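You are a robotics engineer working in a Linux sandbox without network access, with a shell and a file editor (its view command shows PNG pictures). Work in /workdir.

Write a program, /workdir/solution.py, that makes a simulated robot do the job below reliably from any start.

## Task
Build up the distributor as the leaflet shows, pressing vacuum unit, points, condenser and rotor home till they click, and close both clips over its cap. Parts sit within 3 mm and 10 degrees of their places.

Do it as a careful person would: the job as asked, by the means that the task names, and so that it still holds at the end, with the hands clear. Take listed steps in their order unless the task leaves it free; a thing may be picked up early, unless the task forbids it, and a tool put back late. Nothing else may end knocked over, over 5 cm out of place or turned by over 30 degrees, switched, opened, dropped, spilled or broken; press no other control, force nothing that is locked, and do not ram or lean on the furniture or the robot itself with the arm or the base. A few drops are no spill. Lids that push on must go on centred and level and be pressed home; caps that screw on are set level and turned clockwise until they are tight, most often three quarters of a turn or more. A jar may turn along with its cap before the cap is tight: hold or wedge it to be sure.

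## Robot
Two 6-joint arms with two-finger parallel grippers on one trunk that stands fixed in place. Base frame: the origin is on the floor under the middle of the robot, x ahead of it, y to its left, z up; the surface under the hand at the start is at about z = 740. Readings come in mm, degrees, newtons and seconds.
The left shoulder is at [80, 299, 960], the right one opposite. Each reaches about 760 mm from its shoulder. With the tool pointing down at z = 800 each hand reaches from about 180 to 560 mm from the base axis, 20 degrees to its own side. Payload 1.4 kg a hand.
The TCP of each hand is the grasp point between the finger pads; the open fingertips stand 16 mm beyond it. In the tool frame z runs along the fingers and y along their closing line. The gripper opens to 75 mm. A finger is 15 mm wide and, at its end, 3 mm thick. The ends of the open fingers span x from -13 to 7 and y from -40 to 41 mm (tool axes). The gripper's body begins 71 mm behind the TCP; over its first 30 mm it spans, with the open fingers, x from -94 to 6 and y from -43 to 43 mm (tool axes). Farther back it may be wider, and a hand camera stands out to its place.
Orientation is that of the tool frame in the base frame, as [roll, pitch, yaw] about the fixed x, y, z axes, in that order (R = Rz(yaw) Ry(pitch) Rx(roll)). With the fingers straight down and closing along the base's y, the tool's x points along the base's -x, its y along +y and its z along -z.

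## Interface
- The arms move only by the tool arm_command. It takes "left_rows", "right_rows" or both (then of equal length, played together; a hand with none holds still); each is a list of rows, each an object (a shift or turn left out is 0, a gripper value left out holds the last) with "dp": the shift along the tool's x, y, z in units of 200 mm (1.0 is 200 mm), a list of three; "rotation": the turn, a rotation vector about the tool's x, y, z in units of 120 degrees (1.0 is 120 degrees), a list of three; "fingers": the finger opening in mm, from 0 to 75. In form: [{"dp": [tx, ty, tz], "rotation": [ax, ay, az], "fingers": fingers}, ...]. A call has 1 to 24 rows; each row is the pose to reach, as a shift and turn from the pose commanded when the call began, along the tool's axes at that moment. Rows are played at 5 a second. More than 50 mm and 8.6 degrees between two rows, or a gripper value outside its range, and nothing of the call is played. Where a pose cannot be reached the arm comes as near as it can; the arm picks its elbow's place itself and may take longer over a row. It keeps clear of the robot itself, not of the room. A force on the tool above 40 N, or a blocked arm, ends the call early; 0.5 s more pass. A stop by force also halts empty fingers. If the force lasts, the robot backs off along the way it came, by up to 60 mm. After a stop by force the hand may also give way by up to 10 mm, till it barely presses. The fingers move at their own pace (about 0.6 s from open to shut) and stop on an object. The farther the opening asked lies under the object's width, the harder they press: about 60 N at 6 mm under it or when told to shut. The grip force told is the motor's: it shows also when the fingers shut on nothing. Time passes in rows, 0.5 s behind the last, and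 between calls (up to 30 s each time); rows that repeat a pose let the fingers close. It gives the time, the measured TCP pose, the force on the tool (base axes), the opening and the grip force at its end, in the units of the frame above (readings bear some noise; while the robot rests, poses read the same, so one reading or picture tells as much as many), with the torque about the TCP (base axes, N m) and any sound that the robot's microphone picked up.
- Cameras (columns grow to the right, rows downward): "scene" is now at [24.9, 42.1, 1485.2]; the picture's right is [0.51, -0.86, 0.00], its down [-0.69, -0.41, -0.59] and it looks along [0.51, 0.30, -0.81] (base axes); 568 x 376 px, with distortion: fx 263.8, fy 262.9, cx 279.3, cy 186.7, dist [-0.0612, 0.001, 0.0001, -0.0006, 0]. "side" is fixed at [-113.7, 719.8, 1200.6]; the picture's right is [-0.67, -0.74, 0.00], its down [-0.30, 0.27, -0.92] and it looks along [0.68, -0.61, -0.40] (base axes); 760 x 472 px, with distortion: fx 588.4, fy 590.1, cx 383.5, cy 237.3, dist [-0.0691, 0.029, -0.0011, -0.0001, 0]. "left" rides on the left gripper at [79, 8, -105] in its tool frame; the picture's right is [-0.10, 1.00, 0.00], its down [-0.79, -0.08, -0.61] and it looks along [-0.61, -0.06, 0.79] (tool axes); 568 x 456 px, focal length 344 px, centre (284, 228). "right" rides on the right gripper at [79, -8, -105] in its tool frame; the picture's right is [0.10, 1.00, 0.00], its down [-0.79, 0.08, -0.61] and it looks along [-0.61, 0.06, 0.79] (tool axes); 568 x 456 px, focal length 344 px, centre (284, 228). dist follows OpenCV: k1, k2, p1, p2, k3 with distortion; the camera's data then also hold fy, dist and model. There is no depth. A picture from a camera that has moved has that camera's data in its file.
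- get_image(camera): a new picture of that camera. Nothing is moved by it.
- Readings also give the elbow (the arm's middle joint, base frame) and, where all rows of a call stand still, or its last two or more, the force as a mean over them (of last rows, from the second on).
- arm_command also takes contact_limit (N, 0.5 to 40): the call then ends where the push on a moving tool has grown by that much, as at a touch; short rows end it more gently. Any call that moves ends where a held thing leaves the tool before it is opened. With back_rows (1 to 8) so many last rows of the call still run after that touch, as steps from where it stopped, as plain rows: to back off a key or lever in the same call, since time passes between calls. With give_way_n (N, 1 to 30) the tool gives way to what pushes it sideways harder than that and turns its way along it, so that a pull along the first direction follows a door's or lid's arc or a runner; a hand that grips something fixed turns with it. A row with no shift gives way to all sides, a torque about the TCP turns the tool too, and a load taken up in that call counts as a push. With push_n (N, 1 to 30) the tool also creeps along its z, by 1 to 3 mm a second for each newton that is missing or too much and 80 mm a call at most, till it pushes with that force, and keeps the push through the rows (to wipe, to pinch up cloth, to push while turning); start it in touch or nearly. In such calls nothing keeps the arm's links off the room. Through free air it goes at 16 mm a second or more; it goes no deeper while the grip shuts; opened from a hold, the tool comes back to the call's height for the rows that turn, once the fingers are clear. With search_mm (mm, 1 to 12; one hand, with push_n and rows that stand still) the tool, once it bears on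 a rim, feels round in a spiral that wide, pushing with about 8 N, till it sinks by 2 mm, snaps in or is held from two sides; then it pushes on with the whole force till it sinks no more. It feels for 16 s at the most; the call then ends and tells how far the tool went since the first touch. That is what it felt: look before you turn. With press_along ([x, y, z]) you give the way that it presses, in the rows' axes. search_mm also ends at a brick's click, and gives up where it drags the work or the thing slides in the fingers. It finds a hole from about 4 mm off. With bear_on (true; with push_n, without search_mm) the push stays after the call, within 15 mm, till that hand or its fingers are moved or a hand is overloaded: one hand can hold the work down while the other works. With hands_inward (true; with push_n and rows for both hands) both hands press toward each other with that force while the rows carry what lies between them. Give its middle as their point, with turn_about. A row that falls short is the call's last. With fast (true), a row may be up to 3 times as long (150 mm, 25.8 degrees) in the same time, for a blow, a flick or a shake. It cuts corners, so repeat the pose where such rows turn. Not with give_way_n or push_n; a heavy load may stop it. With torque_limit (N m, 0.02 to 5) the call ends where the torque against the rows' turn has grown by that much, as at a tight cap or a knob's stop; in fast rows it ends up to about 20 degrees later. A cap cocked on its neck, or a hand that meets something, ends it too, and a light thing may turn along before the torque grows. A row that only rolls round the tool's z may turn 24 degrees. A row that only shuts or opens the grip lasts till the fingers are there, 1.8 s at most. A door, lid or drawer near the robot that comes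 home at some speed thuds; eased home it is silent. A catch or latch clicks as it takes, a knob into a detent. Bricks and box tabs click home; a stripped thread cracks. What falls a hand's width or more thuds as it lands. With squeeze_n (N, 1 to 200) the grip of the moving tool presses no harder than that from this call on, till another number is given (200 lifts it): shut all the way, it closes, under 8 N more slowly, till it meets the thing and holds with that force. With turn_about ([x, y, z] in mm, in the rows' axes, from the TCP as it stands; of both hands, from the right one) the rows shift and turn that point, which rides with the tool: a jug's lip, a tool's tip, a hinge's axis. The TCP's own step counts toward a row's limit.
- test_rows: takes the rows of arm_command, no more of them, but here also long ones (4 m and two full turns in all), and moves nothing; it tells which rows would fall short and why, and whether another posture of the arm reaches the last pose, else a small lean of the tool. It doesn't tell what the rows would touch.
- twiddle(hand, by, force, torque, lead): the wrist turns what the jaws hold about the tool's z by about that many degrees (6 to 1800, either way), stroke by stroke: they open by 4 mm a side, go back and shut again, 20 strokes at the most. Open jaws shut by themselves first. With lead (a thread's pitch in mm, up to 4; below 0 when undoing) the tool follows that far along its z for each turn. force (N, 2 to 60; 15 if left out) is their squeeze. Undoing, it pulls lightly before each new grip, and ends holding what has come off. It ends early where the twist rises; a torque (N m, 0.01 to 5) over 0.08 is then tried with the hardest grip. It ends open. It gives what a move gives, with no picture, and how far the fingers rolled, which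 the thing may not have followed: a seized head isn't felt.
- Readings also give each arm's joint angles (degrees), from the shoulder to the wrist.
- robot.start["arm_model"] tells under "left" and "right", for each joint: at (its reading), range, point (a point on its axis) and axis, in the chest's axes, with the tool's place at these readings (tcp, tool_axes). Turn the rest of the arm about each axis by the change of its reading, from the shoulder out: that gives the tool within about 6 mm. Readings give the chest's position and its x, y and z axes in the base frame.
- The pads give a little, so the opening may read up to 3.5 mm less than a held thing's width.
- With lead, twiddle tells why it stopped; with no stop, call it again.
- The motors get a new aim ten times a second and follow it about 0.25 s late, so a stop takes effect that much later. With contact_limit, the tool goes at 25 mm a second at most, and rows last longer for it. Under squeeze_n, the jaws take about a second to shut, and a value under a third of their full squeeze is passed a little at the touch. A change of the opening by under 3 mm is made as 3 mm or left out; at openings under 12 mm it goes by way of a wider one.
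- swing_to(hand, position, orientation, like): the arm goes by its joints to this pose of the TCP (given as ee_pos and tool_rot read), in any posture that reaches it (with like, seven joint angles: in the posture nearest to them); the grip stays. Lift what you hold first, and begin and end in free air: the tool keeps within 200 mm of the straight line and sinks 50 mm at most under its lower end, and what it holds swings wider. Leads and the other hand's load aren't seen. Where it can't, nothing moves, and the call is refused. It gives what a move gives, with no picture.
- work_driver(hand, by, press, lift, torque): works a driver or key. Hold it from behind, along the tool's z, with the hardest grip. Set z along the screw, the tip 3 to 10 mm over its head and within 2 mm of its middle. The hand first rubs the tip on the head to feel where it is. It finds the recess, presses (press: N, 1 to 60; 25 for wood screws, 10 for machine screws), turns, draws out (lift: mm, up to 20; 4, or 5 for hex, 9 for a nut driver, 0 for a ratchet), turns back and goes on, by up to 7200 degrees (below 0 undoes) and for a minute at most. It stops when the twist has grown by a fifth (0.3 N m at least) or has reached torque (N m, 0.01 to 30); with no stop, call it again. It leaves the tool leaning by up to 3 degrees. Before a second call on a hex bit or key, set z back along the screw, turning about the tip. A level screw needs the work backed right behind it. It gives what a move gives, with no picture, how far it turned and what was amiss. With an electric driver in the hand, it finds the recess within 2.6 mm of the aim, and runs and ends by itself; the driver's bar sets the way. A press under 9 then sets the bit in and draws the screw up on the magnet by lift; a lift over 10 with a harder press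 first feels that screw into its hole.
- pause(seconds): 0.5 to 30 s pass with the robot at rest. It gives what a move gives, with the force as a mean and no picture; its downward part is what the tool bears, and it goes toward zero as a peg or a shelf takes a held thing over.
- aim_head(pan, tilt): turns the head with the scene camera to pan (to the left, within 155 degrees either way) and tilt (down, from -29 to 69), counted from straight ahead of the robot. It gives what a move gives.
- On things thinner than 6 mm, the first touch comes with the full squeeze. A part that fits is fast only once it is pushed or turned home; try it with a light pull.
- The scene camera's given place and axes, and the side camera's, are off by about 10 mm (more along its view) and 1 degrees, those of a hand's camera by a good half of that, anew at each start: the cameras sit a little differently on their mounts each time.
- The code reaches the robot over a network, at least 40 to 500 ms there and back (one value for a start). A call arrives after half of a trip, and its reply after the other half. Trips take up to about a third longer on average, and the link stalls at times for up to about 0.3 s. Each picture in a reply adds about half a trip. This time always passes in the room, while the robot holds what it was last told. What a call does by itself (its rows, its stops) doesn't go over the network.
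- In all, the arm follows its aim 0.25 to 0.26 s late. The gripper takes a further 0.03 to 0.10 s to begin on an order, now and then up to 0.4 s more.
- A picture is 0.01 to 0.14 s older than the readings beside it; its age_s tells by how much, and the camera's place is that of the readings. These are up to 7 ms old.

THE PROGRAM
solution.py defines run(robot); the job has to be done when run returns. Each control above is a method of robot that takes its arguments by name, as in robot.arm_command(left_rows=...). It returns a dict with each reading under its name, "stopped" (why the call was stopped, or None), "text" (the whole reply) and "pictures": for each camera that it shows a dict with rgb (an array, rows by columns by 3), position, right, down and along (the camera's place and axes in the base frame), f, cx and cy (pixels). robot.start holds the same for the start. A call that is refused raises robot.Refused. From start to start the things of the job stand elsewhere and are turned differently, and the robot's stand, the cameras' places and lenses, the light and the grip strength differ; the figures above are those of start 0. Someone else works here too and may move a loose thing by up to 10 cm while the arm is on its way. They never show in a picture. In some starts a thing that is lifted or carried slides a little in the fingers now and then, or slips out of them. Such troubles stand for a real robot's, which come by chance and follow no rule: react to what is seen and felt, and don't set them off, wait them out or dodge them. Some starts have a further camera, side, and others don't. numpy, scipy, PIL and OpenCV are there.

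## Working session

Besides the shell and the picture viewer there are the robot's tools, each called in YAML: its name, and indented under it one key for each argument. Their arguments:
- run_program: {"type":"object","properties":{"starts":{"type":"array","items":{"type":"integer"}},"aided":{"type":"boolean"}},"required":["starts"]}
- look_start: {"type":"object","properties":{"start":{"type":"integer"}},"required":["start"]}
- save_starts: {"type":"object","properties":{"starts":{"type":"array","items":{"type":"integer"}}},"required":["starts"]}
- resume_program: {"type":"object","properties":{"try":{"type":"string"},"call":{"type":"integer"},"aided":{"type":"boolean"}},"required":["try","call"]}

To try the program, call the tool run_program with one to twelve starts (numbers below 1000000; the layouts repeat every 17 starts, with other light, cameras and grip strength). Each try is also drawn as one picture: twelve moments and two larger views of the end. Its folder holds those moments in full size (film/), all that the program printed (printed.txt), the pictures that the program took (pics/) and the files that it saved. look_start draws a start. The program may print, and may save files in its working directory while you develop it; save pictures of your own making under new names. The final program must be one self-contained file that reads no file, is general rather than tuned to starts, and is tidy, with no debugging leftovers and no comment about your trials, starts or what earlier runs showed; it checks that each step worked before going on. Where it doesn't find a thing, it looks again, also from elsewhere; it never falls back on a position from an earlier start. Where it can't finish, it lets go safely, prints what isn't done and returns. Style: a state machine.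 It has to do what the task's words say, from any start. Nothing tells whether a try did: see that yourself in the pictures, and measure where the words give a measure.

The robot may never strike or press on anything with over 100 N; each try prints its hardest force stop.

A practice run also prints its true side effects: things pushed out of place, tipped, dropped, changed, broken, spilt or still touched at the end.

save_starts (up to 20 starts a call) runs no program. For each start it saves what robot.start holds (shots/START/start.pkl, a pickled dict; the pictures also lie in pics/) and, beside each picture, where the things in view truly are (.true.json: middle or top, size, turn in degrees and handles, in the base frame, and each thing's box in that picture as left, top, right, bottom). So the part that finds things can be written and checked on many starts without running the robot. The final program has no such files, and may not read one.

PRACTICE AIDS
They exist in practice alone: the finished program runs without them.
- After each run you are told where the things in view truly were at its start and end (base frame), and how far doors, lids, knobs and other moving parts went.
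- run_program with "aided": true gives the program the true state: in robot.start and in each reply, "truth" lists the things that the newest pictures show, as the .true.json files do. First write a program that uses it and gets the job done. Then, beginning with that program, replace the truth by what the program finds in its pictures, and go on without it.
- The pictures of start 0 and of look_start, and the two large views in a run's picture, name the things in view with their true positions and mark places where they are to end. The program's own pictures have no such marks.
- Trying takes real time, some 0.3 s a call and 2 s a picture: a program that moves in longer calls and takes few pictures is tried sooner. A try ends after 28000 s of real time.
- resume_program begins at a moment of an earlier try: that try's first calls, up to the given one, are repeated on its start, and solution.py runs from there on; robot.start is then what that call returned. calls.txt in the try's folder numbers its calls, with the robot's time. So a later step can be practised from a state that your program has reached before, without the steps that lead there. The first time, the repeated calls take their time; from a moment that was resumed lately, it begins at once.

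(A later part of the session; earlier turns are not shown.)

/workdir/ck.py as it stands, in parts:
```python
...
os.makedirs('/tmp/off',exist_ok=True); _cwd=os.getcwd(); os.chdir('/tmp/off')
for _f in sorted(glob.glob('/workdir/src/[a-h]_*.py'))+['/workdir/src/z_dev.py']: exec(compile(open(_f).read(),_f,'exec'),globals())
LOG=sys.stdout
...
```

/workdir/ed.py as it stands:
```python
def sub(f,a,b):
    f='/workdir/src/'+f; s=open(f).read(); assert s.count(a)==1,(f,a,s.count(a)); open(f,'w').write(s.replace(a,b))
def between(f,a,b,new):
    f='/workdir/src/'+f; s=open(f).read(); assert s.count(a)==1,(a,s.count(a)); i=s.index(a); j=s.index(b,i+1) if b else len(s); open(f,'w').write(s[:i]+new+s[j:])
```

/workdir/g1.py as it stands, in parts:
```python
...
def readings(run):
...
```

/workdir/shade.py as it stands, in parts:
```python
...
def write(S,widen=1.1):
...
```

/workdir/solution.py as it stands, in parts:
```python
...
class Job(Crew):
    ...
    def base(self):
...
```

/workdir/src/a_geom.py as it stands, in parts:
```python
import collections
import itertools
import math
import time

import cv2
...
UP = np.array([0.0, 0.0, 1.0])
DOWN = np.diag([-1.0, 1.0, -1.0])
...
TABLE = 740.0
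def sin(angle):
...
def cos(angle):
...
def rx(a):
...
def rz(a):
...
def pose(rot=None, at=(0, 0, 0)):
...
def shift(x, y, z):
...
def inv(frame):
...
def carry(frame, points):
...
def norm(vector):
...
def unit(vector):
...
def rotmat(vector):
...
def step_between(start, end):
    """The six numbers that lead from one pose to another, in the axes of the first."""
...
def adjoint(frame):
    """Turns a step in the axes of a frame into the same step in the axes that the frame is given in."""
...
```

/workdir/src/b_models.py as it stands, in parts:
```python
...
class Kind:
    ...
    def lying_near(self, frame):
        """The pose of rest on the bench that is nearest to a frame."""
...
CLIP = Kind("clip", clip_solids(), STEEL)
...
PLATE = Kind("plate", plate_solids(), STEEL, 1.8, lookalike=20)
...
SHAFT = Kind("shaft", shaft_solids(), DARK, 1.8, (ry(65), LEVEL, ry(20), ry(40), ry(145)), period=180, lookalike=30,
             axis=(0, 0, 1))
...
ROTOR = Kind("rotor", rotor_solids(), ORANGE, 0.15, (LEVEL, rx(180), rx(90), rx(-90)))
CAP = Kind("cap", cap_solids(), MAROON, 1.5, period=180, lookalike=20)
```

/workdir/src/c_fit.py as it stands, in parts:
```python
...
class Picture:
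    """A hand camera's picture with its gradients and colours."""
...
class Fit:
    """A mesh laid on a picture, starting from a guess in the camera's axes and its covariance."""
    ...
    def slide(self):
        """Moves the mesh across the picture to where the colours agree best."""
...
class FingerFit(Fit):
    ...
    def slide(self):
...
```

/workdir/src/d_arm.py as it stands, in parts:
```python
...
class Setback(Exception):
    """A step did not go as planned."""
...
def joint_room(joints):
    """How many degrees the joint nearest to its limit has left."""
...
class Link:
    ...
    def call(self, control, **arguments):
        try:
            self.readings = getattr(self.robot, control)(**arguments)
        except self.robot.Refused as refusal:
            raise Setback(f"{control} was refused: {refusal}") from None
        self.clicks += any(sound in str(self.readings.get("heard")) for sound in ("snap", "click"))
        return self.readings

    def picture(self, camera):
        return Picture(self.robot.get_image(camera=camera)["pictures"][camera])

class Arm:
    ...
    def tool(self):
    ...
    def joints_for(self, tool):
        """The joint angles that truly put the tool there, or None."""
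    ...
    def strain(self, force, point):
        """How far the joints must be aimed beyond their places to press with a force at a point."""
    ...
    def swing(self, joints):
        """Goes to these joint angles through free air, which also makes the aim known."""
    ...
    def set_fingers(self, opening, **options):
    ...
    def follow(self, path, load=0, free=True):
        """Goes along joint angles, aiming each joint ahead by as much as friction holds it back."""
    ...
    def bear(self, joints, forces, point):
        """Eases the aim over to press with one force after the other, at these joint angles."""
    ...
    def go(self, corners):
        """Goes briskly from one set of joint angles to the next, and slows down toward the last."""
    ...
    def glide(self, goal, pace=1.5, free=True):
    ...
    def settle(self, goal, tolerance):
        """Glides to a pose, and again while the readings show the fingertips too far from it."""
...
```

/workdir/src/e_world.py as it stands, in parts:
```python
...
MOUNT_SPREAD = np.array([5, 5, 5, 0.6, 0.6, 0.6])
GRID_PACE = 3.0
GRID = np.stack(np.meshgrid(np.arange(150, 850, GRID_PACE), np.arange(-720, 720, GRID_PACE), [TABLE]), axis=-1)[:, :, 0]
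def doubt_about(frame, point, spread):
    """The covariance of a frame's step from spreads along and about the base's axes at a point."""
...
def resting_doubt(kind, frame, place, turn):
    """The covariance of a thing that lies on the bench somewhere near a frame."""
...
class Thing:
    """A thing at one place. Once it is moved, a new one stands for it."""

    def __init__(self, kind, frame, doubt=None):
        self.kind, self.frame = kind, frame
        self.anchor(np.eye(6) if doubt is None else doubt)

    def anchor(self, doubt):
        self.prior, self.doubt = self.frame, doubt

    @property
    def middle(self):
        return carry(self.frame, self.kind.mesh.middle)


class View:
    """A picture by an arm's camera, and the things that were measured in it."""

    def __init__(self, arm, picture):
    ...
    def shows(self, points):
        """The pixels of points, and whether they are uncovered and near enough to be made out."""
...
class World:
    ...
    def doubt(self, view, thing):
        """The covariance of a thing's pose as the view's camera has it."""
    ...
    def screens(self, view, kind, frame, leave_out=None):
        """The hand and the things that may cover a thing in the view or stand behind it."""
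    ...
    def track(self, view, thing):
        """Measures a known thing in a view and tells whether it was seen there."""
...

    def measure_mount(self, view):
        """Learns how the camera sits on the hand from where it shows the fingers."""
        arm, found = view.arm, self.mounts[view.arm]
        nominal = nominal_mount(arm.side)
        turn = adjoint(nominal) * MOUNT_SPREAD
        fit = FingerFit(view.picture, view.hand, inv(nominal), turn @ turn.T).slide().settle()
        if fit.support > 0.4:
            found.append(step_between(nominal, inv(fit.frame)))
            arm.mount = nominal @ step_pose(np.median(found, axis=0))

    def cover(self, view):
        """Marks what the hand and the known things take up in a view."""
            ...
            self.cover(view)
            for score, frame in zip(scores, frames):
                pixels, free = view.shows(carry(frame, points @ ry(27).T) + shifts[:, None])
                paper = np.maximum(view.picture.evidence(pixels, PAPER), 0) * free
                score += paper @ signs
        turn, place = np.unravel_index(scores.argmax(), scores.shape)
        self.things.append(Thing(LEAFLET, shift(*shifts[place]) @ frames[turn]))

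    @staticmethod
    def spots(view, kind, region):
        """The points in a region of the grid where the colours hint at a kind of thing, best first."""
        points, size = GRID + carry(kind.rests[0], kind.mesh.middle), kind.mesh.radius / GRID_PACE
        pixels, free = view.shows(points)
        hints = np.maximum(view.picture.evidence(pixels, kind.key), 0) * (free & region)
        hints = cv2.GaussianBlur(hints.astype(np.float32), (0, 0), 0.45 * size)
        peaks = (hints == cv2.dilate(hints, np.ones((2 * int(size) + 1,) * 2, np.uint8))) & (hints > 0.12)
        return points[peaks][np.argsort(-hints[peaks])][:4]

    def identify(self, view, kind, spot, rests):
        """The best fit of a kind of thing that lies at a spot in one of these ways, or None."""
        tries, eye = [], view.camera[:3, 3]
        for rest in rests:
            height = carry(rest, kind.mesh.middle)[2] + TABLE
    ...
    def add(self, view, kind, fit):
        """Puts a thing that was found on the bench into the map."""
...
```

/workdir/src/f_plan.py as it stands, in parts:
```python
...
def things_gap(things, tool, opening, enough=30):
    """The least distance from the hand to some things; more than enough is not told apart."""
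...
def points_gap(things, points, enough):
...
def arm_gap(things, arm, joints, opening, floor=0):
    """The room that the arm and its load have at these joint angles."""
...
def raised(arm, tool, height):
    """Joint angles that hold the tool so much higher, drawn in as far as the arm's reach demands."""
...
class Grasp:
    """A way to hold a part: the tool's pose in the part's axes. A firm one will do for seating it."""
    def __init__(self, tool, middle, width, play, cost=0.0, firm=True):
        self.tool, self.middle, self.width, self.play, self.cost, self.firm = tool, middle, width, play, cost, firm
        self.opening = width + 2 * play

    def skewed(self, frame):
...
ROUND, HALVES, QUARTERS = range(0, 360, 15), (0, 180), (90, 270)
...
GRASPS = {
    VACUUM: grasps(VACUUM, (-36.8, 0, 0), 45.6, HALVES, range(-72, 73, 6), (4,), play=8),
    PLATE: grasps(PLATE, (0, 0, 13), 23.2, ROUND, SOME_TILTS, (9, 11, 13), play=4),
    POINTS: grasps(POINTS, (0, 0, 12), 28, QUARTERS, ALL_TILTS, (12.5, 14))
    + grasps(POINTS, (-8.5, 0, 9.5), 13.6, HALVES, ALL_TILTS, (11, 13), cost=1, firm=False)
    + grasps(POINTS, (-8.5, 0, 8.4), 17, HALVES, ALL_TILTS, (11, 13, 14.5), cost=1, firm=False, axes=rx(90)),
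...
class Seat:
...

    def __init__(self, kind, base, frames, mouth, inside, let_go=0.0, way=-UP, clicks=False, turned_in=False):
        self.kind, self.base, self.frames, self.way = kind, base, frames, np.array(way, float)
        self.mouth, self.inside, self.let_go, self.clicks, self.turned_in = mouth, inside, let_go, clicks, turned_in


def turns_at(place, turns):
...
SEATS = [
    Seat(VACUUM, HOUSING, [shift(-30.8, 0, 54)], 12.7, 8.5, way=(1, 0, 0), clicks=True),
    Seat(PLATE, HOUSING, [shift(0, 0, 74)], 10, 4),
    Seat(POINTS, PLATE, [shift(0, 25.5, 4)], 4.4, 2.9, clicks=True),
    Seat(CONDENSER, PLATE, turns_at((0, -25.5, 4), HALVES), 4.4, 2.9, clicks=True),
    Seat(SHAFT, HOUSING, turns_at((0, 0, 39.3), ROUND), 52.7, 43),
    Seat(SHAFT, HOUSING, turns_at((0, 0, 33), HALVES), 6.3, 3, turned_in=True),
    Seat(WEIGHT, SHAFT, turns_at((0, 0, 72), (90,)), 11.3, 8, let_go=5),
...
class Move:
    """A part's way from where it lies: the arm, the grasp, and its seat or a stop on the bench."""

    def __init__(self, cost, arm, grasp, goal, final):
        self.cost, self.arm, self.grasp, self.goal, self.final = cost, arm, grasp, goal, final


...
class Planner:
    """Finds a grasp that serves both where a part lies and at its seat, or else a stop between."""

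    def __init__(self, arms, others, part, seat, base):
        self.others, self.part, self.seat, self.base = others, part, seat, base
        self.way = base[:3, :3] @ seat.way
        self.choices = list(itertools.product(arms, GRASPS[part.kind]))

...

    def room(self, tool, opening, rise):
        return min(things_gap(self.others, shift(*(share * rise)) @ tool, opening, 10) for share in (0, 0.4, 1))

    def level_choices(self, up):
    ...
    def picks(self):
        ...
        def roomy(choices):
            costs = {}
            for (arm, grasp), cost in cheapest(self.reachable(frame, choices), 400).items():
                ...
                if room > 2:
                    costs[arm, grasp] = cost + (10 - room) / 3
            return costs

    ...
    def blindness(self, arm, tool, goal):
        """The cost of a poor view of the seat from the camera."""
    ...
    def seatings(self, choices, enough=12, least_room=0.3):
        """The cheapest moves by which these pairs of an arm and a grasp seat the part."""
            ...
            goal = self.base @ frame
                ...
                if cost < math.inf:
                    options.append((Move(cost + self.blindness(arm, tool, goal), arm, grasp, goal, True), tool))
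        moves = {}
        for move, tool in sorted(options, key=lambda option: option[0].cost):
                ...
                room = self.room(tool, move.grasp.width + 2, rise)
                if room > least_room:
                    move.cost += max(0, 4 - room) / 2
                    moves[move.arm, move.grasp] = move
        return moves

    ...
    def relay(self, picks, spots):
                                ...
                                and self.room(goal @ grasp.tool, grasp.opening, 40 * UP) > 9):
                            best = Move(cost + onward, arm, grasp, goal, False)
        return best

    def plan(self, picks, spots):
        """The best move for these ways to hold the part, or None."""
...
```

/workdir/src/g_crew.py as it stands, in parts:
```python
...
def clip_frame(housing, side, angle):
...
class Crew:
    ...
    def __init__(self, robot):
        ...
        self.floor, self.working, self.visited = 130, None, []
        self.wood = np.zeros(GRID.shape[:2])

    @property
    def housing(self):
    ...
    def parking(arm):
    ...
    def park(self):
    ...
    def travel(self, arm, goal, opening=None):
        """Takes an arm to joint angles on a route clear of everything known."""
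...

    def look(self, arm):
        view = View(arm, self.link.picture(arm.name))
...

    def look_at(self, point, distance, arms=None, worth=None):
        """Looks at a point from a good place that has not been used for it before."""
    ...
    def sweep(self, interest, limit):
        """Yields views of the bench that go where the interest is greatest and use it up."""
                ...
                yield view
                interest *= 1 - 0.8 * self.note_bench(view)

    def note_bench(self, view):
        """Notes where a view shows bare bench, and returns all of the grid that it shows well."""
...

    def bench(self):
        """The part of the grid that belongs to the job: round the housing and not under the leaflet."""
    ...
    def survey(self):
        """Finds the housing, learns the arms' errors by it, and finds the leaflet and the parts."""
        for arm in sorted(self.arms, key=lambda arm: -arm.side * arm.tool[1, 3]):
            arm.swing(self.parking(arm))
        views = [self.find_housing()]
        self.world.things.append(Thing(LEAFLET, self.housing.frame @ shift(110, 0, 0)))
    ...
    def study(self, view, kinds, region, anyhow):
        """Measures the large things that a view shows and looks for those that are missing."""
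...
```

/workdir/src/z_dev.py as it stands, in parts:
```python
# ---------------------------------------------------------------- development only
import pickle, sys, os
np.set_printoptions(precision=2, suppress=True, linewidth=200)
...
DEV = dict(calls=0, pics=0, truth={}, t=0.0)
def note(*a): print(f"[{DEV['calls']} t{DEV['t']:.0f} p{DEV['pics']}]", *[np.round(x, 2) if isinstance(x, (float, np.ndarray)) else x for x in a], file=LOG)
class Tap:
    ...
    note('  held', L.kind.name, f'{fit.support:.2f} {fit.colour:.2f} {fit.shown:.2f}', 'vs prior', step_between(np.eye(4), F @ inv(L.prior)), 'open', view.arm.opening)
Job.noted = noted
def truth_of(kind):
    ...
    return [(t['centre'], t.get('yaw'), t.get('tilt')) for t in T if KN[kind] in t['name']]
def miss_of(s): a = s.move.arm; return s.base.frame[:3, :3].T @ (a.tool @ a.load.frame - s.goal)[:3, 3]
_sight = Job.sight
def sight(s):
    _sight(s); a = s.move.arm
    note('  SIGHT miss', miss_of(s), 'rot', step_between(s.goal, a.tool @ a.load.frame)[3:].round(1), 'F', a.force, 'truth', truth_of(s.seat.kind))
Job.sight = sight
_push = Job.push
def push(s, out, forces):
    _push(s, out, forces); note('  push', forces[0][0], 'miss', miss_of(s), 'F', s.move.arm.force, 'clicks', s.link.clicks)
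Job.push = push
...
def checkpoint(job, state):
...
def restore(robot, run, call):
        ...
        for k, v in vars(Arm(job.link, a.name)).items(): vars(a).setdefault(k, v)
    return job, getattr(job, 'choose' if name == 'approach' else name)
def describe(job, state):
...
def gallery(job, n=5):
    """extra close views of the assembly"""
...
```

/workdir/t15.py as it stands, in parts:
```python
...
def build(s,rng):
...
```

```bash
cd /workdir; cat > src/h_job.py <<'Q'
# ----------------------------------------------------------------------------------------------
# The job as a state machine: each state does one step, checks it and returns the next state
# ----------------------------------------------------------------------------------------------

HOVER = 55
PATIENCE = 24
PRESSES = (10, 15, 20, 25, 30, 34)
GRIP_SPREAD = np.array([1.0, 0.7, 1.0, 2.0, 4.0, 3.0])
ASIDES = [0.55 * math.sqrt(max(k - 1, 0)) * np.array([cos(137 * k), sin(137 * k)]) for k in range(14)]


class Job(Crew):
    def __init__(self, robot):
        super().__init__(robot)
        self.step, self.seated, self.open_clips = 0, [], [1, -1]
        self.part = self.move = self.way_out = self.last_place = None
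        self.tries, self.clicks, self.shunned, self.unhemmed = 0, 0, [], []

    # ---- what is where

    @property
    def seat(self):
        return SEATS[self.step]

    @property
    def loose(self):
        return [thing for thing in self.world.things if thing.kind in GRASPS and thing not in self.seated]

    def others(self, *parts):
        return [thing for thing in self.world.things if thing not in parts]

    def base_frame(self, seat):
        """Where a seat's base is, or will be."""
        placed = [thing.frame for thing in [self.housing] + self.seated if thing.kind is seat.base]
        return placed[0] if placed else self.housing.frame @ [s for s in SEATS if s.kind is seat.base][-1].frames[0]

    def track_assembly(self, view):
        for thing in [self.housing] + [thing for thing in self.seated if thing.kind in (PLATE, SHAFT)]:
            self.world.track(view, thing)

    def free_spots(self, part):
        """Some places on the bare bench where a part could be laid down."""
        radius = part.kind.mesh.radius
        places = carry(self.housing.frame, [(x, y, 0) for x in range(-170, 60, 25) for y in range(-380, 381, 25)
                                            if math.hypot(x, y) > 140 + radius])
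        places = np.array([place for place in places if place[0] > 270
                           and points_gap(self.others(part), place[None] + 15 * UP, 200) > radius + 35])
        handy = [(360, 0), (400, 150), (400, -150), (400, 300), (400, -300), part.middle[:2]]
        return np.unique([places[np.linalg.norm(places[:, :2] - near, axis=1).argmin()] for near in handy], axis=0)

    # ---- planning

    def planner(self, part, others):
        seat = next(seat for seat in SEATS[self.step:] if seat.kind is part.kind)
        shunned = [(arm, tool) for kind, arm, tool in self.shunned if kind is part.kind]
        return Planner(self.arms, others, part, seat, self.base_frame(seat), shunned)

    def best_move(self, parts, leave_out=()):
        """The best move that brings one of these parts to its seat or nearer to it."""
        moves = []
        for part in parts:
            planner = self.planner(part, self.others(part, *leave_out))
            moves.append(planner.plan(self.free_spots(part)))
        return min(filter(None, moves), key=lambda move: move.cost + 4 * (not move.final), default=None)

    def rescue(self):
        """The move that takes a later part from where the assembly would come to hem it in."""
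        for part in self.loose:
            turn = next(index for index, seat in enumerate(SEATS) if seat.kind is part.kind)
            if turn > self.step and part not in self.unhemmed:
                ahead = SEATS[self.step:turn]
                then = [thing for thing in self.others(part) if thing.kind not in [seat.kind for seat in ahead]]
                then += [Thing(seat.kind, self.base_frame(seat) @ seat.frames[0]) for seat in ahead]
                later = min(self.planner(part, then).picks().values(), default=math.inf)
                if later < 5:
                    self.unhemmed.append(part)
                    continue
                planner = self.planner(part, self.others(part))
                picks = planner.picks()
                if min(picks.values(), default=math.inf) < later - 1.5:
                    return planner.relay(picks, self.free_spots(part))
        return None

    def unblock(self, parts):
        """The move of a loose part that is in the way of these."""
        def nearness(thing):
            return min(norm(thing.middle - other.middle) for other in parts + [self.housing]) - thing.kind.mesh.radius

        near = sorted((thing for thing in self.loose if thing not in parts), key=nearness)
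        count = next((count for count in range(1, len(near) + 1) if self.best_move(parts, near[:count])), 0)
        for blocker in reversed(near[:count]):
            planner = self.planner(blocker, self.others(blocker))
            move = planner.relay(planner.picks(), self.free_spots(blocker))
            if move:
                return move
        return None

    # ---- states: finding and choosing

    def start(self):
        self.survey()
        return self.choose

    def choose(self):
        """Plans the next move."""
        self.tries += 1
        if self.tries > PATIENCE:
            return self.give_up
        if self.step == len(SEATS):
            return self.close_clip if self.open_clips else self.finish
        due = [part for part in self.loose if part.kind is self.seat.kind]
        if not due:
            return self.seek
        self.move = self.rescue() or self.best_move(due) or self.unblock(due)
        if self.move is None:
            self.last_place = due[0].middle
            self.world.things.remove(due[0])
            raise Setback(f"no way was found to seat the {self.seat.kind.name}")
        self.part = self.move.part
        return self.approach

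    def seek(self):
        """Searches the bench for the part that is due, first round where it was last."""
        kind, region = self.seat.kind, self.bench()
        near = 0 if self.last_place is None else np.linalg.norm((GRID - self.last_place)[..., :2], axis=2)
        for view in self.sweep(region * (1 + 30 * np.exp(-(near / 110) ** 2)), 14):
            self.study(view, [kind], region, anyhow=True)
            if any(part.kind is kind for part in self.loose):
                return self.choose
        self.tries += 6
        raise Setback(f"the {kind.name} was not found")

    # ---- states: taking a part

    def grasp_pose(self, height):
        return shift(0, 0, height) @ self.part.frame @ self.move.grasp.tool

    def approach(self):
        """Hovers over the part and makes sure that it still lies as planned."""
        arm, old = self.move.arm, self.part
        self.travel(arm, raised(arm, self.grasp_pose(0), HOVER), self.move.grasp.opening)
        view, planned = self.look(arm), carry(old.frame, old.kind.mesh.points)
        if norm(old.middle - self.housing.middle) < 170:
            self.track_assembly(view)
        self.last_place, self.part = old.middle, self.world.find_again(view, old)
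        if self.part is None:
            raise Setback(f"the {old.kind.name} is no longer where it was")
        moved = np.linalg.norm(carry(self.part.frame, old.kind.mesh.points) - planned, axis=1).max()
        return self.grip if moved < 7 else self.choose

    def grip(self):
        """Goes down round the part, closes the fingers and lifts it."""
        arm, part = self.move.arm, self.part
        self.way_out = self.grasp_pose(25)
        arm.glide(self.grasp_pose(18), 4)
        if not self.world.track(self.look(arm), part):
            raise Setback(f"the {part.kind.name} is not between the fingers")
        arm.glide(self.grasp_pose(5), 2.5)
        arm.settle(self.grasp_pose(0), 0.9)
        self.close_on(inv(arm.tool) @ part.frame)
        self.world.things.remove(part)
        if not (self.move.final and self.seat.turned_in):
            sunk = part.kind is SHAFT and part.frame[2, 2] > 0.95
            arm.glide(shift(0, 0, 48 if sunk else 12) @ arm.tool, 2.5, free=False)
            self.rise(arm, 30)
        self.way_out = None
        self.sight(with_assembly=False)
        return self.convey

    def close_on(self, held):
        """Shuts the fingers on the part, which lies at this frame in the tool's axes."""
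        arm, grasp, kind = self.move.arm, self.move.grasp, self.part.kind
        arm.set_fingers(0)
        if not grasp.width - 5 < arm.opening < grasp.width + 4:
            raise Setback(f"the fingers did not close on the {kind.name} as they should")
        held = shift(0, -carry(held, grasp.middle)[1], 0) @ held
        arm.load = Thing(kind, held, doubt_about(held, carry(held, grasp.middle), GRIP_SPREAD))
        if kind in (PLATE, SHAFT, ROTOR, CAP):
            arm.load.doubt[5, 5] += 8 ** 2

    def sight(self, with_assembly=True):
        """Measures the load and what it is to go into."""
        view = self.look(self.move.arm)
        if not self.world.track_load(view):
            raise Setback(f"the {self.part.kind.name} is not seen in the fingers")
        if with_assembly:
            self.track_assembly(view)

    def convey(self):
        """Plans again with the grasp as it turned out."""
        arm, planned = self.move.arm, self.move
        grasp = Grasp(inv(arm.load.frame), planned.grasp.middle, planned.grasp.width, planned.grasp.play,
                      firm=planned.grasp.firm)
        planner, held = self.planner(self.part, self.world.things), {(arm, grasp): 0}
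        move = planner.seatings(held, least_room=-0.8).get((arm, grasp)) if planned.final else None
        self.move = (move or planner.relay(held, self.free_spots(self.part))
                     or Move(0, self.part, arm, grasp, self.part.frame, False))
        return self.line_up if self.move.final else self.set_down

    def set_down(self):
        """Lays the part on the bench."""
        arm, kind, goal = self.move.arm, self.part.kind, self.move.goal
        self.travel(arm, raised(arm, goal @ inv(arm.load.frame), 25))
        self.world.track_load(self.look(arm))
        arm.glide(shift(0, 0, 4) @ goal @ inv(arm.load.frame), 3)
        arm.glide(shift(0, 0, -1) @ goal @ inv(arm.load.frame), free=False)
        self.let_go(kind.lying_near(goal), resting_doubt(kind, goal, 6, 10))
        return self.choose

    def let_go(self, frame, doubt):
        arm = self.move.arm
        arm.set_fingers(self.move.grasp.opening)
        self.part, arm.load, self.way_out = Thing(self.part.kind, frame, doubt), None, None
        self.world.things.append(self.part)
        arm.glide(shift(0, 0, 18) @ arm.tool, 3, free=False)

    # ---- states: seating a part

    @property
    def way(self):
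        return self.base_frame(self.seat)[:3, :3] @ self.seat.way

    def place_near(self, frame):
        """Of the places that the seat allows, the one nearest to a frame."""
        return min((self.base_frame(self.seat) @ place for place in self.seat.frames),
                   key=lambda place: norm(step_between(place, frame)))

    @property
    def goal(self):
        return self.place_near(self.move.goal)

    def across(self, amounts):
        """A vector at right angles to the way in."""
        first = unit(np.cross(self.way, (0, 1, 0) if self.seat.way[2] else UP))
        return amounts[0] * first + amounts[1] * np.cross(self.way, first)

    def seat_pose(self, out, aside=(0, 0), twist=0):
        """The tool's pose with the part so far out of its seat, aside, and twisted about the way in."""
        part = self.goal @ pose(rotmat(self.seat.way * twist))
        return shift(*(self.across(aside) - self.way * out)) @ part @ inv(self.move.arm.load.frame)

    def offset(self, aside=(0, 0)):
        """How far the load is out of its seat, and how far off the line that leads there."""
        arm = self.move.arm
        miss = ((arm.tool - self.seat_pose(0, aside)) @ arm.load.frame)[:3, 3]
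        return -miss @ self.way, norm(np.cross(miss, self.way))

    def line_up(self):
        """Brings the part before the mouth of its seat."""
        arm, seat, self.clicks = self.move.arm, self.seat, self.link.clicks
        if not seat.turned_in:
            gap = next((gap for gap in (24, 20, 16)
                        if joint_room(arm.joints_for(self.seat_pose(seat.mouth + gap))) > 1), 12)
            self.travel(arm, arm.reach(self.seat_pose(seat.mouth + gap)))
            self.way_out = self.seat_pose(seat.mouth + 12)
            self.sight()
        arm.glide(self.seat_pose(seat.mouth + 8), 3)
        self.sight()
        return self.insert

    def push(self, out, *forces):
        """Presses the load along its way with one force after the other, so far out of its seat."""
        arm = self.move.arm
        arm.bear(arm.reach(self.seat_pose(out)), [force * self.way for force in forces], self.goal[:3, 3])

    def wiggle(self, out, force, twist, aside=(0, 0)):
        """Presses the load lightly and twists it to and fro."""
        arm = self.move.arm
        path = [arm.reach(self.seat_pose(out, aside, twist * sin(angle))) for angle in range(0, 361, 24)]
        arm.follow(path, arm.strain(force * self.way, self.goal[:3, 3]), free=False)

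    def creep_up(self, aside):
        """Comes close to the mouth in short steps that correct the load's place across the way."""
        arm, mouth = self.move.arm, self.seat.mouth
        for gap in (4.5, 2.5, 2, 1.5, 1.5):
            arm.glide(self.seat_pose(mouth + gap, aside), 1)
            out, off = self.offset(aside)
            if gap < 3 and off < 0.5 or out < mouth + 0.5 and off < 1:
                break

    def insert(self):
        """Slides the part in, and tries again, more and more aside, while it stays on the rim."""
        arm, seat = self.move.arm, self.seat
        for aside in ASIDES:
            self.creep_up(aside)
            arm.glide(self.seat_pose(seat.inside - 2, aside), 0.9, free=False)
            self.wiggle(seat.inside - 2, 2 * (not seat.let_go), 10 if seat.turned_in else 3, aside)
            self.sight()
            if self.offset()[0] < seat.inside:
                arm.glide(self.seat_pose(seat.let_go), 2, free=False)
                return self.press if seat.clicks else self.bed_in
            self.push(self.offset()[0], 0)
            arm.glide(self.seat_pose(seat.mouth + 8), 2.5)
        raise Setback(f"the {seat.kind.name} does not go in")

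    def bed_in(self):
        """Works a part that does not click down into its seat and sets its turn right."""
        arm = self.move.arm
        if not self.seat.let_go:
            self.wiggle(0, 4, 3)
            self.sight()
            if abs(step_between(self.goal, arm.tool @ arm.load.frame)[5]) > 2:
                arm.glide(self.seat_pose(0), 1, free=False)
        return self.release

    @property
    def clicked(self):
        return self.link.clicks > self.clicks

    def press(self):
        """Presses the part home, harder and harder till it clicks."""
        self.wiggle(0, 4, 3)
        for force in PRESSES:
            if not self.clicked:
                self.push(0, force, force, force, 4)
        return self.release if self.clicked else self.shift_grip

    def shift_grip(self):
        """Lets the part right itself in its seat and takes it again, farther from the rim."""
        arm, grasp = self.move.arm, self.move.grasp
        self.tries += 2
        if grasp.shifted:
            raise Setback(f"the {self.part.kind.name} does not click")
        grasp.shifted = True
        self.push(self.offset()[0] + 0.5, 0)
        arm.set_fingers(grasp.opening)
        arm.glide(shift(*(-3.5 * self.way)) @ arm.tool)
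        self.close_on(inv(arm.tool) @ shift(*(-1.5 * self.way)) @ self.goal)
        self.sight()
        return self.press

    def release(self):
        """Takes the strain off the arm and lets go of the part in its seat."""
        arm = self.move.arm
        self.push(self.offset()[0] + 0.5, 0)
        self.let_go(self.goal, doubt_about(self.goal, self.goal[:3, 3], [1.5, 1.5, 3, 2, 2, 6]))
        self.rise(arm, 35)
        return self.check

    def sits(self):
        """Whether the part that was let go is within the seat's tolerance."""
        frame, middle = self.part.frame, self.part.kind.mesh.middle
        place = self.place_near(frame)
        errors = norm(carry(frame - place, middle)), norm(step_between(place, frame)[3:])
        return all(np.less(errors, self.seat.tolerance))

    def check(self):
        """Makes sure that the part has clicked, or else that it is seen to sit in its place."""
        part, view = self.part, self.look(self.move.arm)
        if not (self.seat.clicks and self.clicked):
            for distance in (160, 200, 240, None):
                if view:
                    self.track_assembly(view)
                if view and self.world.track(view, part) and self.sits() or distance is None:
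                    break
                view = self.look_at(part.middle, distance + 2 * part.kind.mesh.radius)
            if part not in self.world.marks:
                self.last_place = part.middle
                self.world.things.remove(part)
                raise Setback(f"the {part.kind.name} is not seen in its seat")
            if not self.sits():
                raise Setback(f"the {part.kind.name} does not sit right")
        self.step, self.tries, self.shunned = self.step + 1, 0, []
        if self.step < len(SEATS) and self.seat.turned_in:
            if not self.sits():
                return self.choose
            self.step += 1
        if part.kind is SHAFT and part.frame[:3, 0] @ self.housing.frame[:3, 0] < 0:
            self.world.turn_round(part)
        self.seated.append(part)
        return self.choose

    # ---- states: the clips and the end

    def clip_way(self, side, lean, roll):
        """Tool poses that bring the shut fingertips under a clip's tab and lift it up to the cap."""
        hinge = clip_frame(self.housing.frame, side, 0)
        rot = hinge[:3, :3] @ rx(-lean) @ rz(roll + 90 - 90 * side) @ DOWN
        arc = [(62, 100), (42, 108)] + [(35 + angle / 18, angle) for angle in range(98, 0, -8)]
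        return [pose(rot, carry(hinge, (0, r * sin(a), r * cos(a)))) @ shift(-2.5, 0, -16) for r, a in arc]

    def plan_clip(self, side):
        """The arm that closes a clip best, and its lean and roll."""
        options = []
        others = [thing for thing in self.others(*self.seated) if thing.kind is not CLIP]
        for arm, lean, roll in itertools.product(self.arms, (55, 45), range(-60, 61, 20)):
            path = [arm.joints_for(tool) for tool in self.clip_way(side, lean, roll)]
            if min(map(joint_room, path)) > 5:
                room = min(arm_gap(others, arm, joints, 0) for joints in path[:-3:3])
                options.append((abs(roll) / 20 - lean / 10 + max(0, 12 - room), arm, lean, roll))
        if not options:
            raise Setback("a clip is out of reach")
        return min(options, key=lambda option: option[0])[1:]

    def close_clip(self):
        """Lifts a clip with the fingertips and presses it over the cap till it clicks."""
        side, self.move, self.clicks = self.open_clips[0], None, self.link.clicks
        arm, lean, roll = self.plan_clip(side)
        self.travel(arm, arm.reach(self.clip_way(side, lean, roll)[0]), 0)
        self.track_assembly(self.look(arm))
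        way, inward = self.clip_way(side, lean, roll), -side * self.housing.frame[:3, 1]
        self.way_out = shift(*(-50 * inward)) @ way[-1]
        arm.glide(way[1], 3)
        arm.follow([arm.reach(tool) for tool in way[2:]], free=False)
        for force in (5, *PRESSES):
            if not self.clicked:
                arm.bear(arm.reach(way[-1]), [force * inward] * 3 + [2 * inward], carry(way[-1], (2.5, 0, 16)))
        if not self.clicked:
            raise Setback("a clip does not click")
        self.open_clips.pop(0)
        self.back_out(arm)
        return self.choose

    def finish(self):
        self.park()
        print("The distributor is built up and both clips are closed.")

    # ---- states: after a setback

    def after(self, setback):
        print(f"Setback: {setback}")
        self.tries += 1
        return self.recover if self.tries < PATIENCE + 6 else self.give_up

    def back_out(self, arm):
        way_out, self.way_out = self.way_out, None
        if way_out is not None:
            arm.glide(way_out, 3, free=False)

    def recover(self):
        """Backs out of where the arm was stopped, and has what it still holds laid down."""
        arm, move = self.working, self.move
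        if self.floor:
            return self.start
        if move and arm is move.arm:
            self.shunned.append((move.part.kind, arm, move.grasp.tool))
            if arm.load:
                arm.set_fingers(0)
            if arm.load and arm.opening < move.grasp.width - 5:
                self.last_place, arm.load = carry(arm.tool, arm.load.middle), None
            if arm.load is None:
                arm.set_fingers(move.grasp.opening)
            elif move.final and (self.seat.turned_in or self.way_out is not None and self.clicked):
                return self.release
        if arm:
            self.back_out(arm)
        if arm and arm.load:
            move.final = False
            return self.convey
        return self.choose

    def give_up(self):
        """Lets go, clears the hands and tells what is left to do."""
        left = [seat.kind.name for seat in SEATS[self.step:] if not seat.turned_in or seat is self.seat]
        print("Not done:", ", ".join(left + ["clip"] * len(self.open_clips)))
        with contextlib.suppress(Setback):
            if self.working and self.working.load:
                self.working.load = None
                self.working.set_fingers(self.move.grasp.opening)
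            self.park()


def run(robot):
    job = Job(robot)
    state = job.start
    while state:
        try:
            state = state()
        except Setback as setback:
            state = job.after(setback)
Q
python3 - <<'P'
from ed import *
sub('a_geom.py','import collections\n','import contextlib\n')
sub('a_geom.py','import time\n','')
sub('z_dev.py','import pickle, sys, os','import pickle, sys, os, time, collections')
# world
sub('e_world.py','''    @property
    def middle(self):
        return carry(self.frame, self.kind.mesh.middle)
''','''    @property
    def middle(self):
        return carry(self.frame, self.kind.mesh.middle)

    @property
    def aloft(self):
        return carry(self.frame, self.kind.mesh.points)[:, 2].min() > TABLE + 15
''')
sub('e_world.py','''    def measure_mount(self, view):''','''    def track_load(self, view):
        """Measures how the load sits in the fingers and tells whether it was seen there."""
        arm, load = view.arm, view.arm.load
        back, others = inv(arm.mount), self.screens(view, load.kind, arm.tool @ load.frame, load)
        fit = Fit(view.picture, load.kind.mesh, back @ load.prior, load.doubt, others)
        fit.frame = back @ load.frame
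        wide = doubt_about(load.frame, np.zeros(3), SLIP_SPREAD)
        slipped = Fit(view.picture, load.kind.mesh, back @ load.frame, wide, others).slide().settle()
        fit = slipped if slipped.score > fit.settle().score + 0.04 else fit
        if fit.plausible:
            load.frame = arm.mount @ fit.frame
            if fit is slipped:
                load.anchor(load.doubt + wide / 4)
        self.noted(view, fit)
        return fit.plausible

    def noted(self, view, fit):
        pass

    def find_again(self, view, old):
        """Replaces a thing by what a view shows of it at its place or nearby, if anything."""
        if old.aloft and self.track(view, old):
            return old
        kind = old.kind
        self.things.remove(old)
        same = not old.aloft and self.fit(view, Thing(kind, old.frame, resting_doubt(kind, old.frame, 3, 5)))
        same = same and same.slide().settle()
        fits = [self.identify(view, kind, old.middle, kind.rests)]
        if not any(fit and fit.convincing for fit in [same] + fits):
            self.cover(view)
            near = np.linalg.norm(GRID - old.middle, axis=2) < 140
            fits += [self.identify(view, kind, point, kind.rests) for point in self.spots(view, kind, near)]
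        best = max((fit for fit in fits if fit and fit.convincing), key=lambda fit: fit.score, default=None)
        if same and same.plausible and (best is None or same.score > best.score - 0.04):
            best = same
        return best and self.add(view, kind, best)

    def turn_round(self, thing):
        """Counts a thing that looks the same both ways round as lying the other way."""
        turn = pose(rz(180))
        step = adjoint(turn)
        thing.frame, thing.prior, thing.doubt = thing.frame @ turn, thing.prior @ turn, step @ thing.doubt @ step.T
        for view in self.views:
            view.sightings = [(mark, seen @ turn, step @ beyond, weight @ step) if mark is thing
                              else (mark, seen, beyond, weight) for mark, seen, beyond, weight in view.sightings]

    def measure_mount(self, view):''')
sub('e_world.py','GRID_PACE = 3.0','SLIP_SPREAD = np.array([4, 0.7, 4, 4, 12, 6])\nGRID_PACE = 3.0')
# planner
sub('f_plan.py','''        self.opening = width + 2 * play
''','''        self.opening, self.shifted = width + 2 * play, False
''')
sub('f_plan.py','''    def __init__(self, kind, base, frames, mouth, inside, let_go=0.0, way=-UP, clicks=False, turned_in=False):
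        self.kind, self.base, self.frames, self.way = kind, base, frames, np.array(way, float)
''','''    def __init__(self, kind, base, frames, mouth, inside, let_go=0.0, way=-UP, clicks=False, turned_in=False,
                 tolerance=(2.2, 7.5)):
        self.kind, self.base, self.frames, self.way, self.tolerance = kind, base, frames, np.array(way, float), tolerance
''')
sub('f_plan.py','ROUND), 52.7, 43),','ROUND), 52.7, 43, tolerance=(12, 12)),')
sub('f_plan.py','turns_at((0, 0, 33), HALVES), 6.3, 3,','turns_at((0, 0, 33.6), HALVES), 5.7, 2.8,')
sub('f_plan.py','''    def __init__(self, cost, arm, grasp, goal, final):
        self.cost, self.arm, self.grasp, self.goal, self.final = cost, arm, grasp, goal, final''','''    def __init__(self, cost, part, arm, grasp, goal, final):
        self.cost, self.part, self.arm, self.grasp, self.goal, self.final = cost, part, arm, grasp, goal, final''')
sub('f_plan.py','''    def __init__(self, arms, others, part, seat, base):
        self.others, self.part, self.seat, self.base = others, part, seat, base
''','''    def __init__(self, arms, others, part, seat, base, shunned):
        self.others, self.part, self.seat, self.base, self.shunned = others, part, seat, base, shunned
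        self.lying = [thing for thing in others if thing.kind in GRASPS and not thing.aloft]
''')
sub('f_plan.py','''    def room(self, tool, opening, rise):
        return min(things_gap(self.others, shift(*(share * rise)) @ tool, opening, 10) for share in (0, 0.4, 1))
''','''    def room(self, tool, opening, rise, things=None):
        things = self.others if things is None else things
        return min(things_gap(things, shift(*(share * rise)) @ tool, opening, 10) for share in (0, 0.4, 1))

    def distrust(self, arm, grasp):
        """The cost of being like the grasps that have led to setbacks."""
        return 2 * sum(arm is other and norm(step_between(tool, grasp.tool)[3:]) < 22 for other, tool in self.shunned)
''')
sub('f_plan.py','costs[arm, grasp] = cost + (10 - room) / 3','costs[arm, grasp] = cost + (10 - room) / 3 + self.distrust(arm, grasp)')
sub('f_plan.py','''                    options.append((Move(cost + self.blindness(arm, tool, goal), arm, grasp, goal, True), tool))
''','''                    cost += self.blindness(arm, tool, goal)
                    options.append((Move(cost, self.part, arm, grasp, goal, True), tool))
''')
sub('f_plan.py','''                if room > least_room:
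''','''                if room > least_room and self.room(tool, move.grasp.opening, 2 * rise, self.lying) > 6 + least_room:
''')
sub('f_plan.py','best = Move(cost + onward, arm, grasp, goal, False)','best = Move(cost + onward, self.part, arm, grasp, goal, False)')
between('f_plan.py','    def plan(self, picks, spots):',None,'''    def seat_is_open(self):
        """Whether the part and the hand have room at the seat."""
        goal, reach = self.base @ self.seat.frames[0], np.linspace(0, self.seat.mouth + 30, 4)
        passage = np.vstack([carry(goal, self.part.kind.cloud) - out * self.way for out in reach])
        return points_gap(self.lying, passage, 6) > 5 and self.seatings(dict.fromkeys(self.choices, 0), 1)

    def plan(self, spots):
        """The best move for the part, or None."""
        if not self.seat_is_open():
            return None
        picks = self.picks()
        move = min(self.seatings(picks).values(), key=lambda move: move.cost, default=None)
        if (move is None or move.cost > 7) and not self.seat.turned_in:
            relay = self.relay(picks, spots)
            if relay and (move is None or relay.cost + 4 < move.cost):
                return relay
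        return move
''')
sub('g_crew.py','''    def look(self, arm):''','''    @staticmethod
    def rise(arm, height):
        joints = raised(arm, arm.tool, height)
        if joints is not None:
            arm.go([joints])

    def look(self, arm):''')
sub('g_crew.py','''        for arm in sorted(self.arms, key=lambda arm: -arm.side * arm.tool[1, 3]):
            arm.swing(self.parking(arm))
''','''        self.world, self.working = World(self.arms), None
        for arm in sorted(self.arms, key=lambda arm: -arm.side * arm.tool[1, 3]):
            arm.swing(self.parking(arm))
''')
sub('g_crew.py','''        self.wood = np.zeros(GRID.shape[:2])
''','')
between('g_crew.py','    def note_bench(self, view):','    def bench(self):','''    def shown(self, view):
        """The part of the grid that a view shows well."""
        self.world.cover(view)
        return cv2.erode(view.shows(GRID)[1].astype(np.uint8), np.ones((13, 13), np.uint8))

''')
s=open('src/g_crew.py').read().replace('self.note_bench(','self.shown('); open('src/g_crew.py','w').write(s)
sub('d_arm.py','''        self.clicks += any(sound in str(self.readings.get("heard")) for sound in ("snap", "click"))
        return self.readings

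    def picture(self, camera):
        return Picture(self.robot.get_image(camera=camera)["pictures"][camera])''','''        return self.listen(self.readings)

    def listen(self, reply):
        self.clicks += any(sound in str(reply.get("heard")) for sound in ("snap", "click"))
        return reply

    def picture(self, camera):
        return Picture(self.listen(self.robot.get_image(camera=camera))["pictures"][camera])''')
# dev
sub('z_dev.py','Job.noted = noted','World.noted = noted')
sub('z_dev.py','return s.base.frame[:3, :3].T @','return s.base_frame(s.seat)[:3, :3].T @')
sub('z_dev.py','''def sight(s):
    _sight(s); a = s.move.arm
''','''def sight(s, with_assembly=True):
    _sight(s, with_assembly); a = s.move.arm
    if not with_assembly: return
''')
sub('z_dev.py','''def push(s, out, forces):
    _push(s, out, forces); note('  push', forces[0][0],''','''def push(s, out, *forces):
    _push(s, out, *forces); note('  push', forces[0],''')
sub('z_dev.py',"    return job, getattr(job, 'choose' if name == 'approach' else name)","    if job.move: vars(job.move).setdefault('part', job.part); vars(job.move.grasp).setdefault('shifted', False)\n    return job, getattr(job, {'approach': 'choose', 'close_clips': 'choose'}.get(name, name))")
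P
cat > mk.sh <<'M'
#!/bin/bash
# usage: mk.sh UNTIL_STEP [RUN CALL]
cd /workdir; cat > exp/cur.py <<Q
def run(robot):
    import traceback
    tap = Tap(robot); t = time.process_time(); RES = "$2"
    if RES: job, state = restore(tap, RES, "$3")
    else: job = Job(tap); state = job.start
    try:
        while state and job.step < $1:
            describe(job, state); checkpoint(job, state); was = state.__name__
            try: state = state()
            except Setback as setback:
                note('SETBACK', was, setback); state = job.after(setback)
                if "$STOP": break
            if was == 'check' and "$GALLERY": gallery(job)
        if state: checkpoint(job, state); note('END', state.__name__)
    except Exception: note(traceback.format_exc()); print(traceback.format_exc()[-300:])
    print('step', job.step, 'calls', DEV['calls'], 'pics', DEV['pics'], 'cpu', round(time.process_time() - t))
Q
./build.sh src/z_dev.py exp/cur.py
M
./mk.sh 11; cat t15.py | head -40
```

```text
from viz import *
import json,time
t=time.time(); globals().update(load_src('a_geom','b_models','c_fit','d_arm','e_world','f_plan')); print('load',time.time()-t,{k.name:(len(k.cloud),len(g)) for k,g in GRASPS.items()},len(HOUSING.cloud),len(LEAFLET.cloud))
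KN={'advance weight':WEIGHT,'breaker plate':PLATE,'breaker points':POINTS,'condenser':CONDENSER,'distributor cap':CAP,'distributor shaft':SHAFT,'rotor':ROTOR,'vacuum unit':VACUUM}
def layout(s):
    th={}
    for f in glob.glob(f'shots/{s}/pics/*.true.json'):
        for t in json.load(open(f))['things']: th[t['name'],tuple(t['centre'])]=t
    return list(th.values())
def clip_frame(h,side,a): return h@pose(rz(0 if side>0 else 180))@pose(rx(-a),CLIP_PIVOT)
def build(s,rng):
    d=pickle.load(open(f'shots/{s}/start.pkl','rb')); link=FakeLink(d); w=World([Arm(link,h) for h in('left','right')]); L=layout(s)
    l=[np.array(t['pivot']) for t in L if t['name']=='left spring clip'][0]; r=[np.array(t['pivot']) for t in L if t['name']=='right spring clip'][0]
    H=pose(rz(heading(l-r)-90),(*((l+r)/2)[:2],TABLE)); w.things+=[Thing(HOUSING,H)]+[Thing(CLIP,clip_frame(H,k,75)) for k in(1,-1)]
    lf=[t for t in L if 'distributor leaflet' in t['name']]
    w.things.append(Thing(LEAFLET,pose(rz(lf[0]['yaw']+90),(*lf[0]['centre'][:2],TABLE))@shift(-96,0,0) if lf else H@shift(150,0,0)))
    for t in L:
        if t['name'] in KN:
            k=KN[t['name']]; yaw=t['yaw']+90 if k not in(ROTOR,WEIGHT) else t['yaw']
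            w.things.append(Thing(k,pose(rz(yaw+(rng.choice([0,180]) if k in(SHAFT,POINTS) else 0)),(*t['centre'][:2],TABLE))@k.rests[1 if k is SHAFT and t['tilt']<10 else 0]))
    return w,H
def bench(w,H,part):
    g=carry(H,[(x,y,0) for x in range(-170,60,25) for y in range(-380,381,25) if math.hypot(x,y)>160]); g=g[g[:,0]>270]
    g=np.array([p for p in g if points_gap([t for t in w.things if t is not part],p[None]+[0,0,15],200)>part.kind.mesh.radius+35])
    return np.unique([g[np.linalg.norm(g[:,:2]-a,axis=1).argmin()] for a in[(360,0),(400,150),(400,-150),(400,300),(400,-300),part.middle[:2]]],axis=0)
if __name__=='__main__':
  for s in map(int,sys.argv[1:]):
    w,H=build(s,np.random.default_rng(s)); out=[]; T=time.time(); seated=[]
    for seat in SEATS:
        c=[t for t in w.find(seat.kind) if t not in seated or seat.kind is SHAFT]
        if not c: out.append(seat.kind.name[:4]+'?'); part=Thing(seat.kind,w.find(seat.base)[0].frame@seat.frames[0]); w.things.append(part); seated.append(part); continue
        part=c[0]; base=w.find(seat.base)[0]; o=seat.kind.name[:4]+':'
        for k in range(4):
            P=Planner(w.arms,[t for t in w.things if t is not part],part,seat,base.frame); pk=P.picks(); ch=P.choices; ns=len(P.seatings({c:0 for c in ch})); m=P.plan(pk,bench(w,H,part)) if ns else None
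            if m is None:
                o+='FAIL'; ob=P.reachable(part.frame,ch)
                print('   ',s,part.kind.name,part.middle,carry(inv(H),part.middle),'dist',[round(norm((part.middle-a.foot)[:2])) for a in w.arms],'reach',len(ob),'room',len(pk),'seat',ns,[(t.kind.name,carry(inv(H),t.middle)[:2]) for t in P.others if t not in seated and t.kind in GRASPS and norm(t.middle-H[:3,3])<170]); break
            tl=lambda F:f"{angle_between((F@m.grasp.tool)[:3,2],-UP)*np.sign((F@m.grasp.tool)[2,0]*-1):.0f}"
            o+=f"{m.arm.name[0].upper()}{tl(part.frame)}/{tl(m.goal)}"+('' if m.grasp in GRASPS[part.kind] else '*')+(f'({m.cost:.0f})' if m.final else '>'); part.frame=m.goal if m.final else seat.kind.lying_near(m.goal)
            if m.final: break
```

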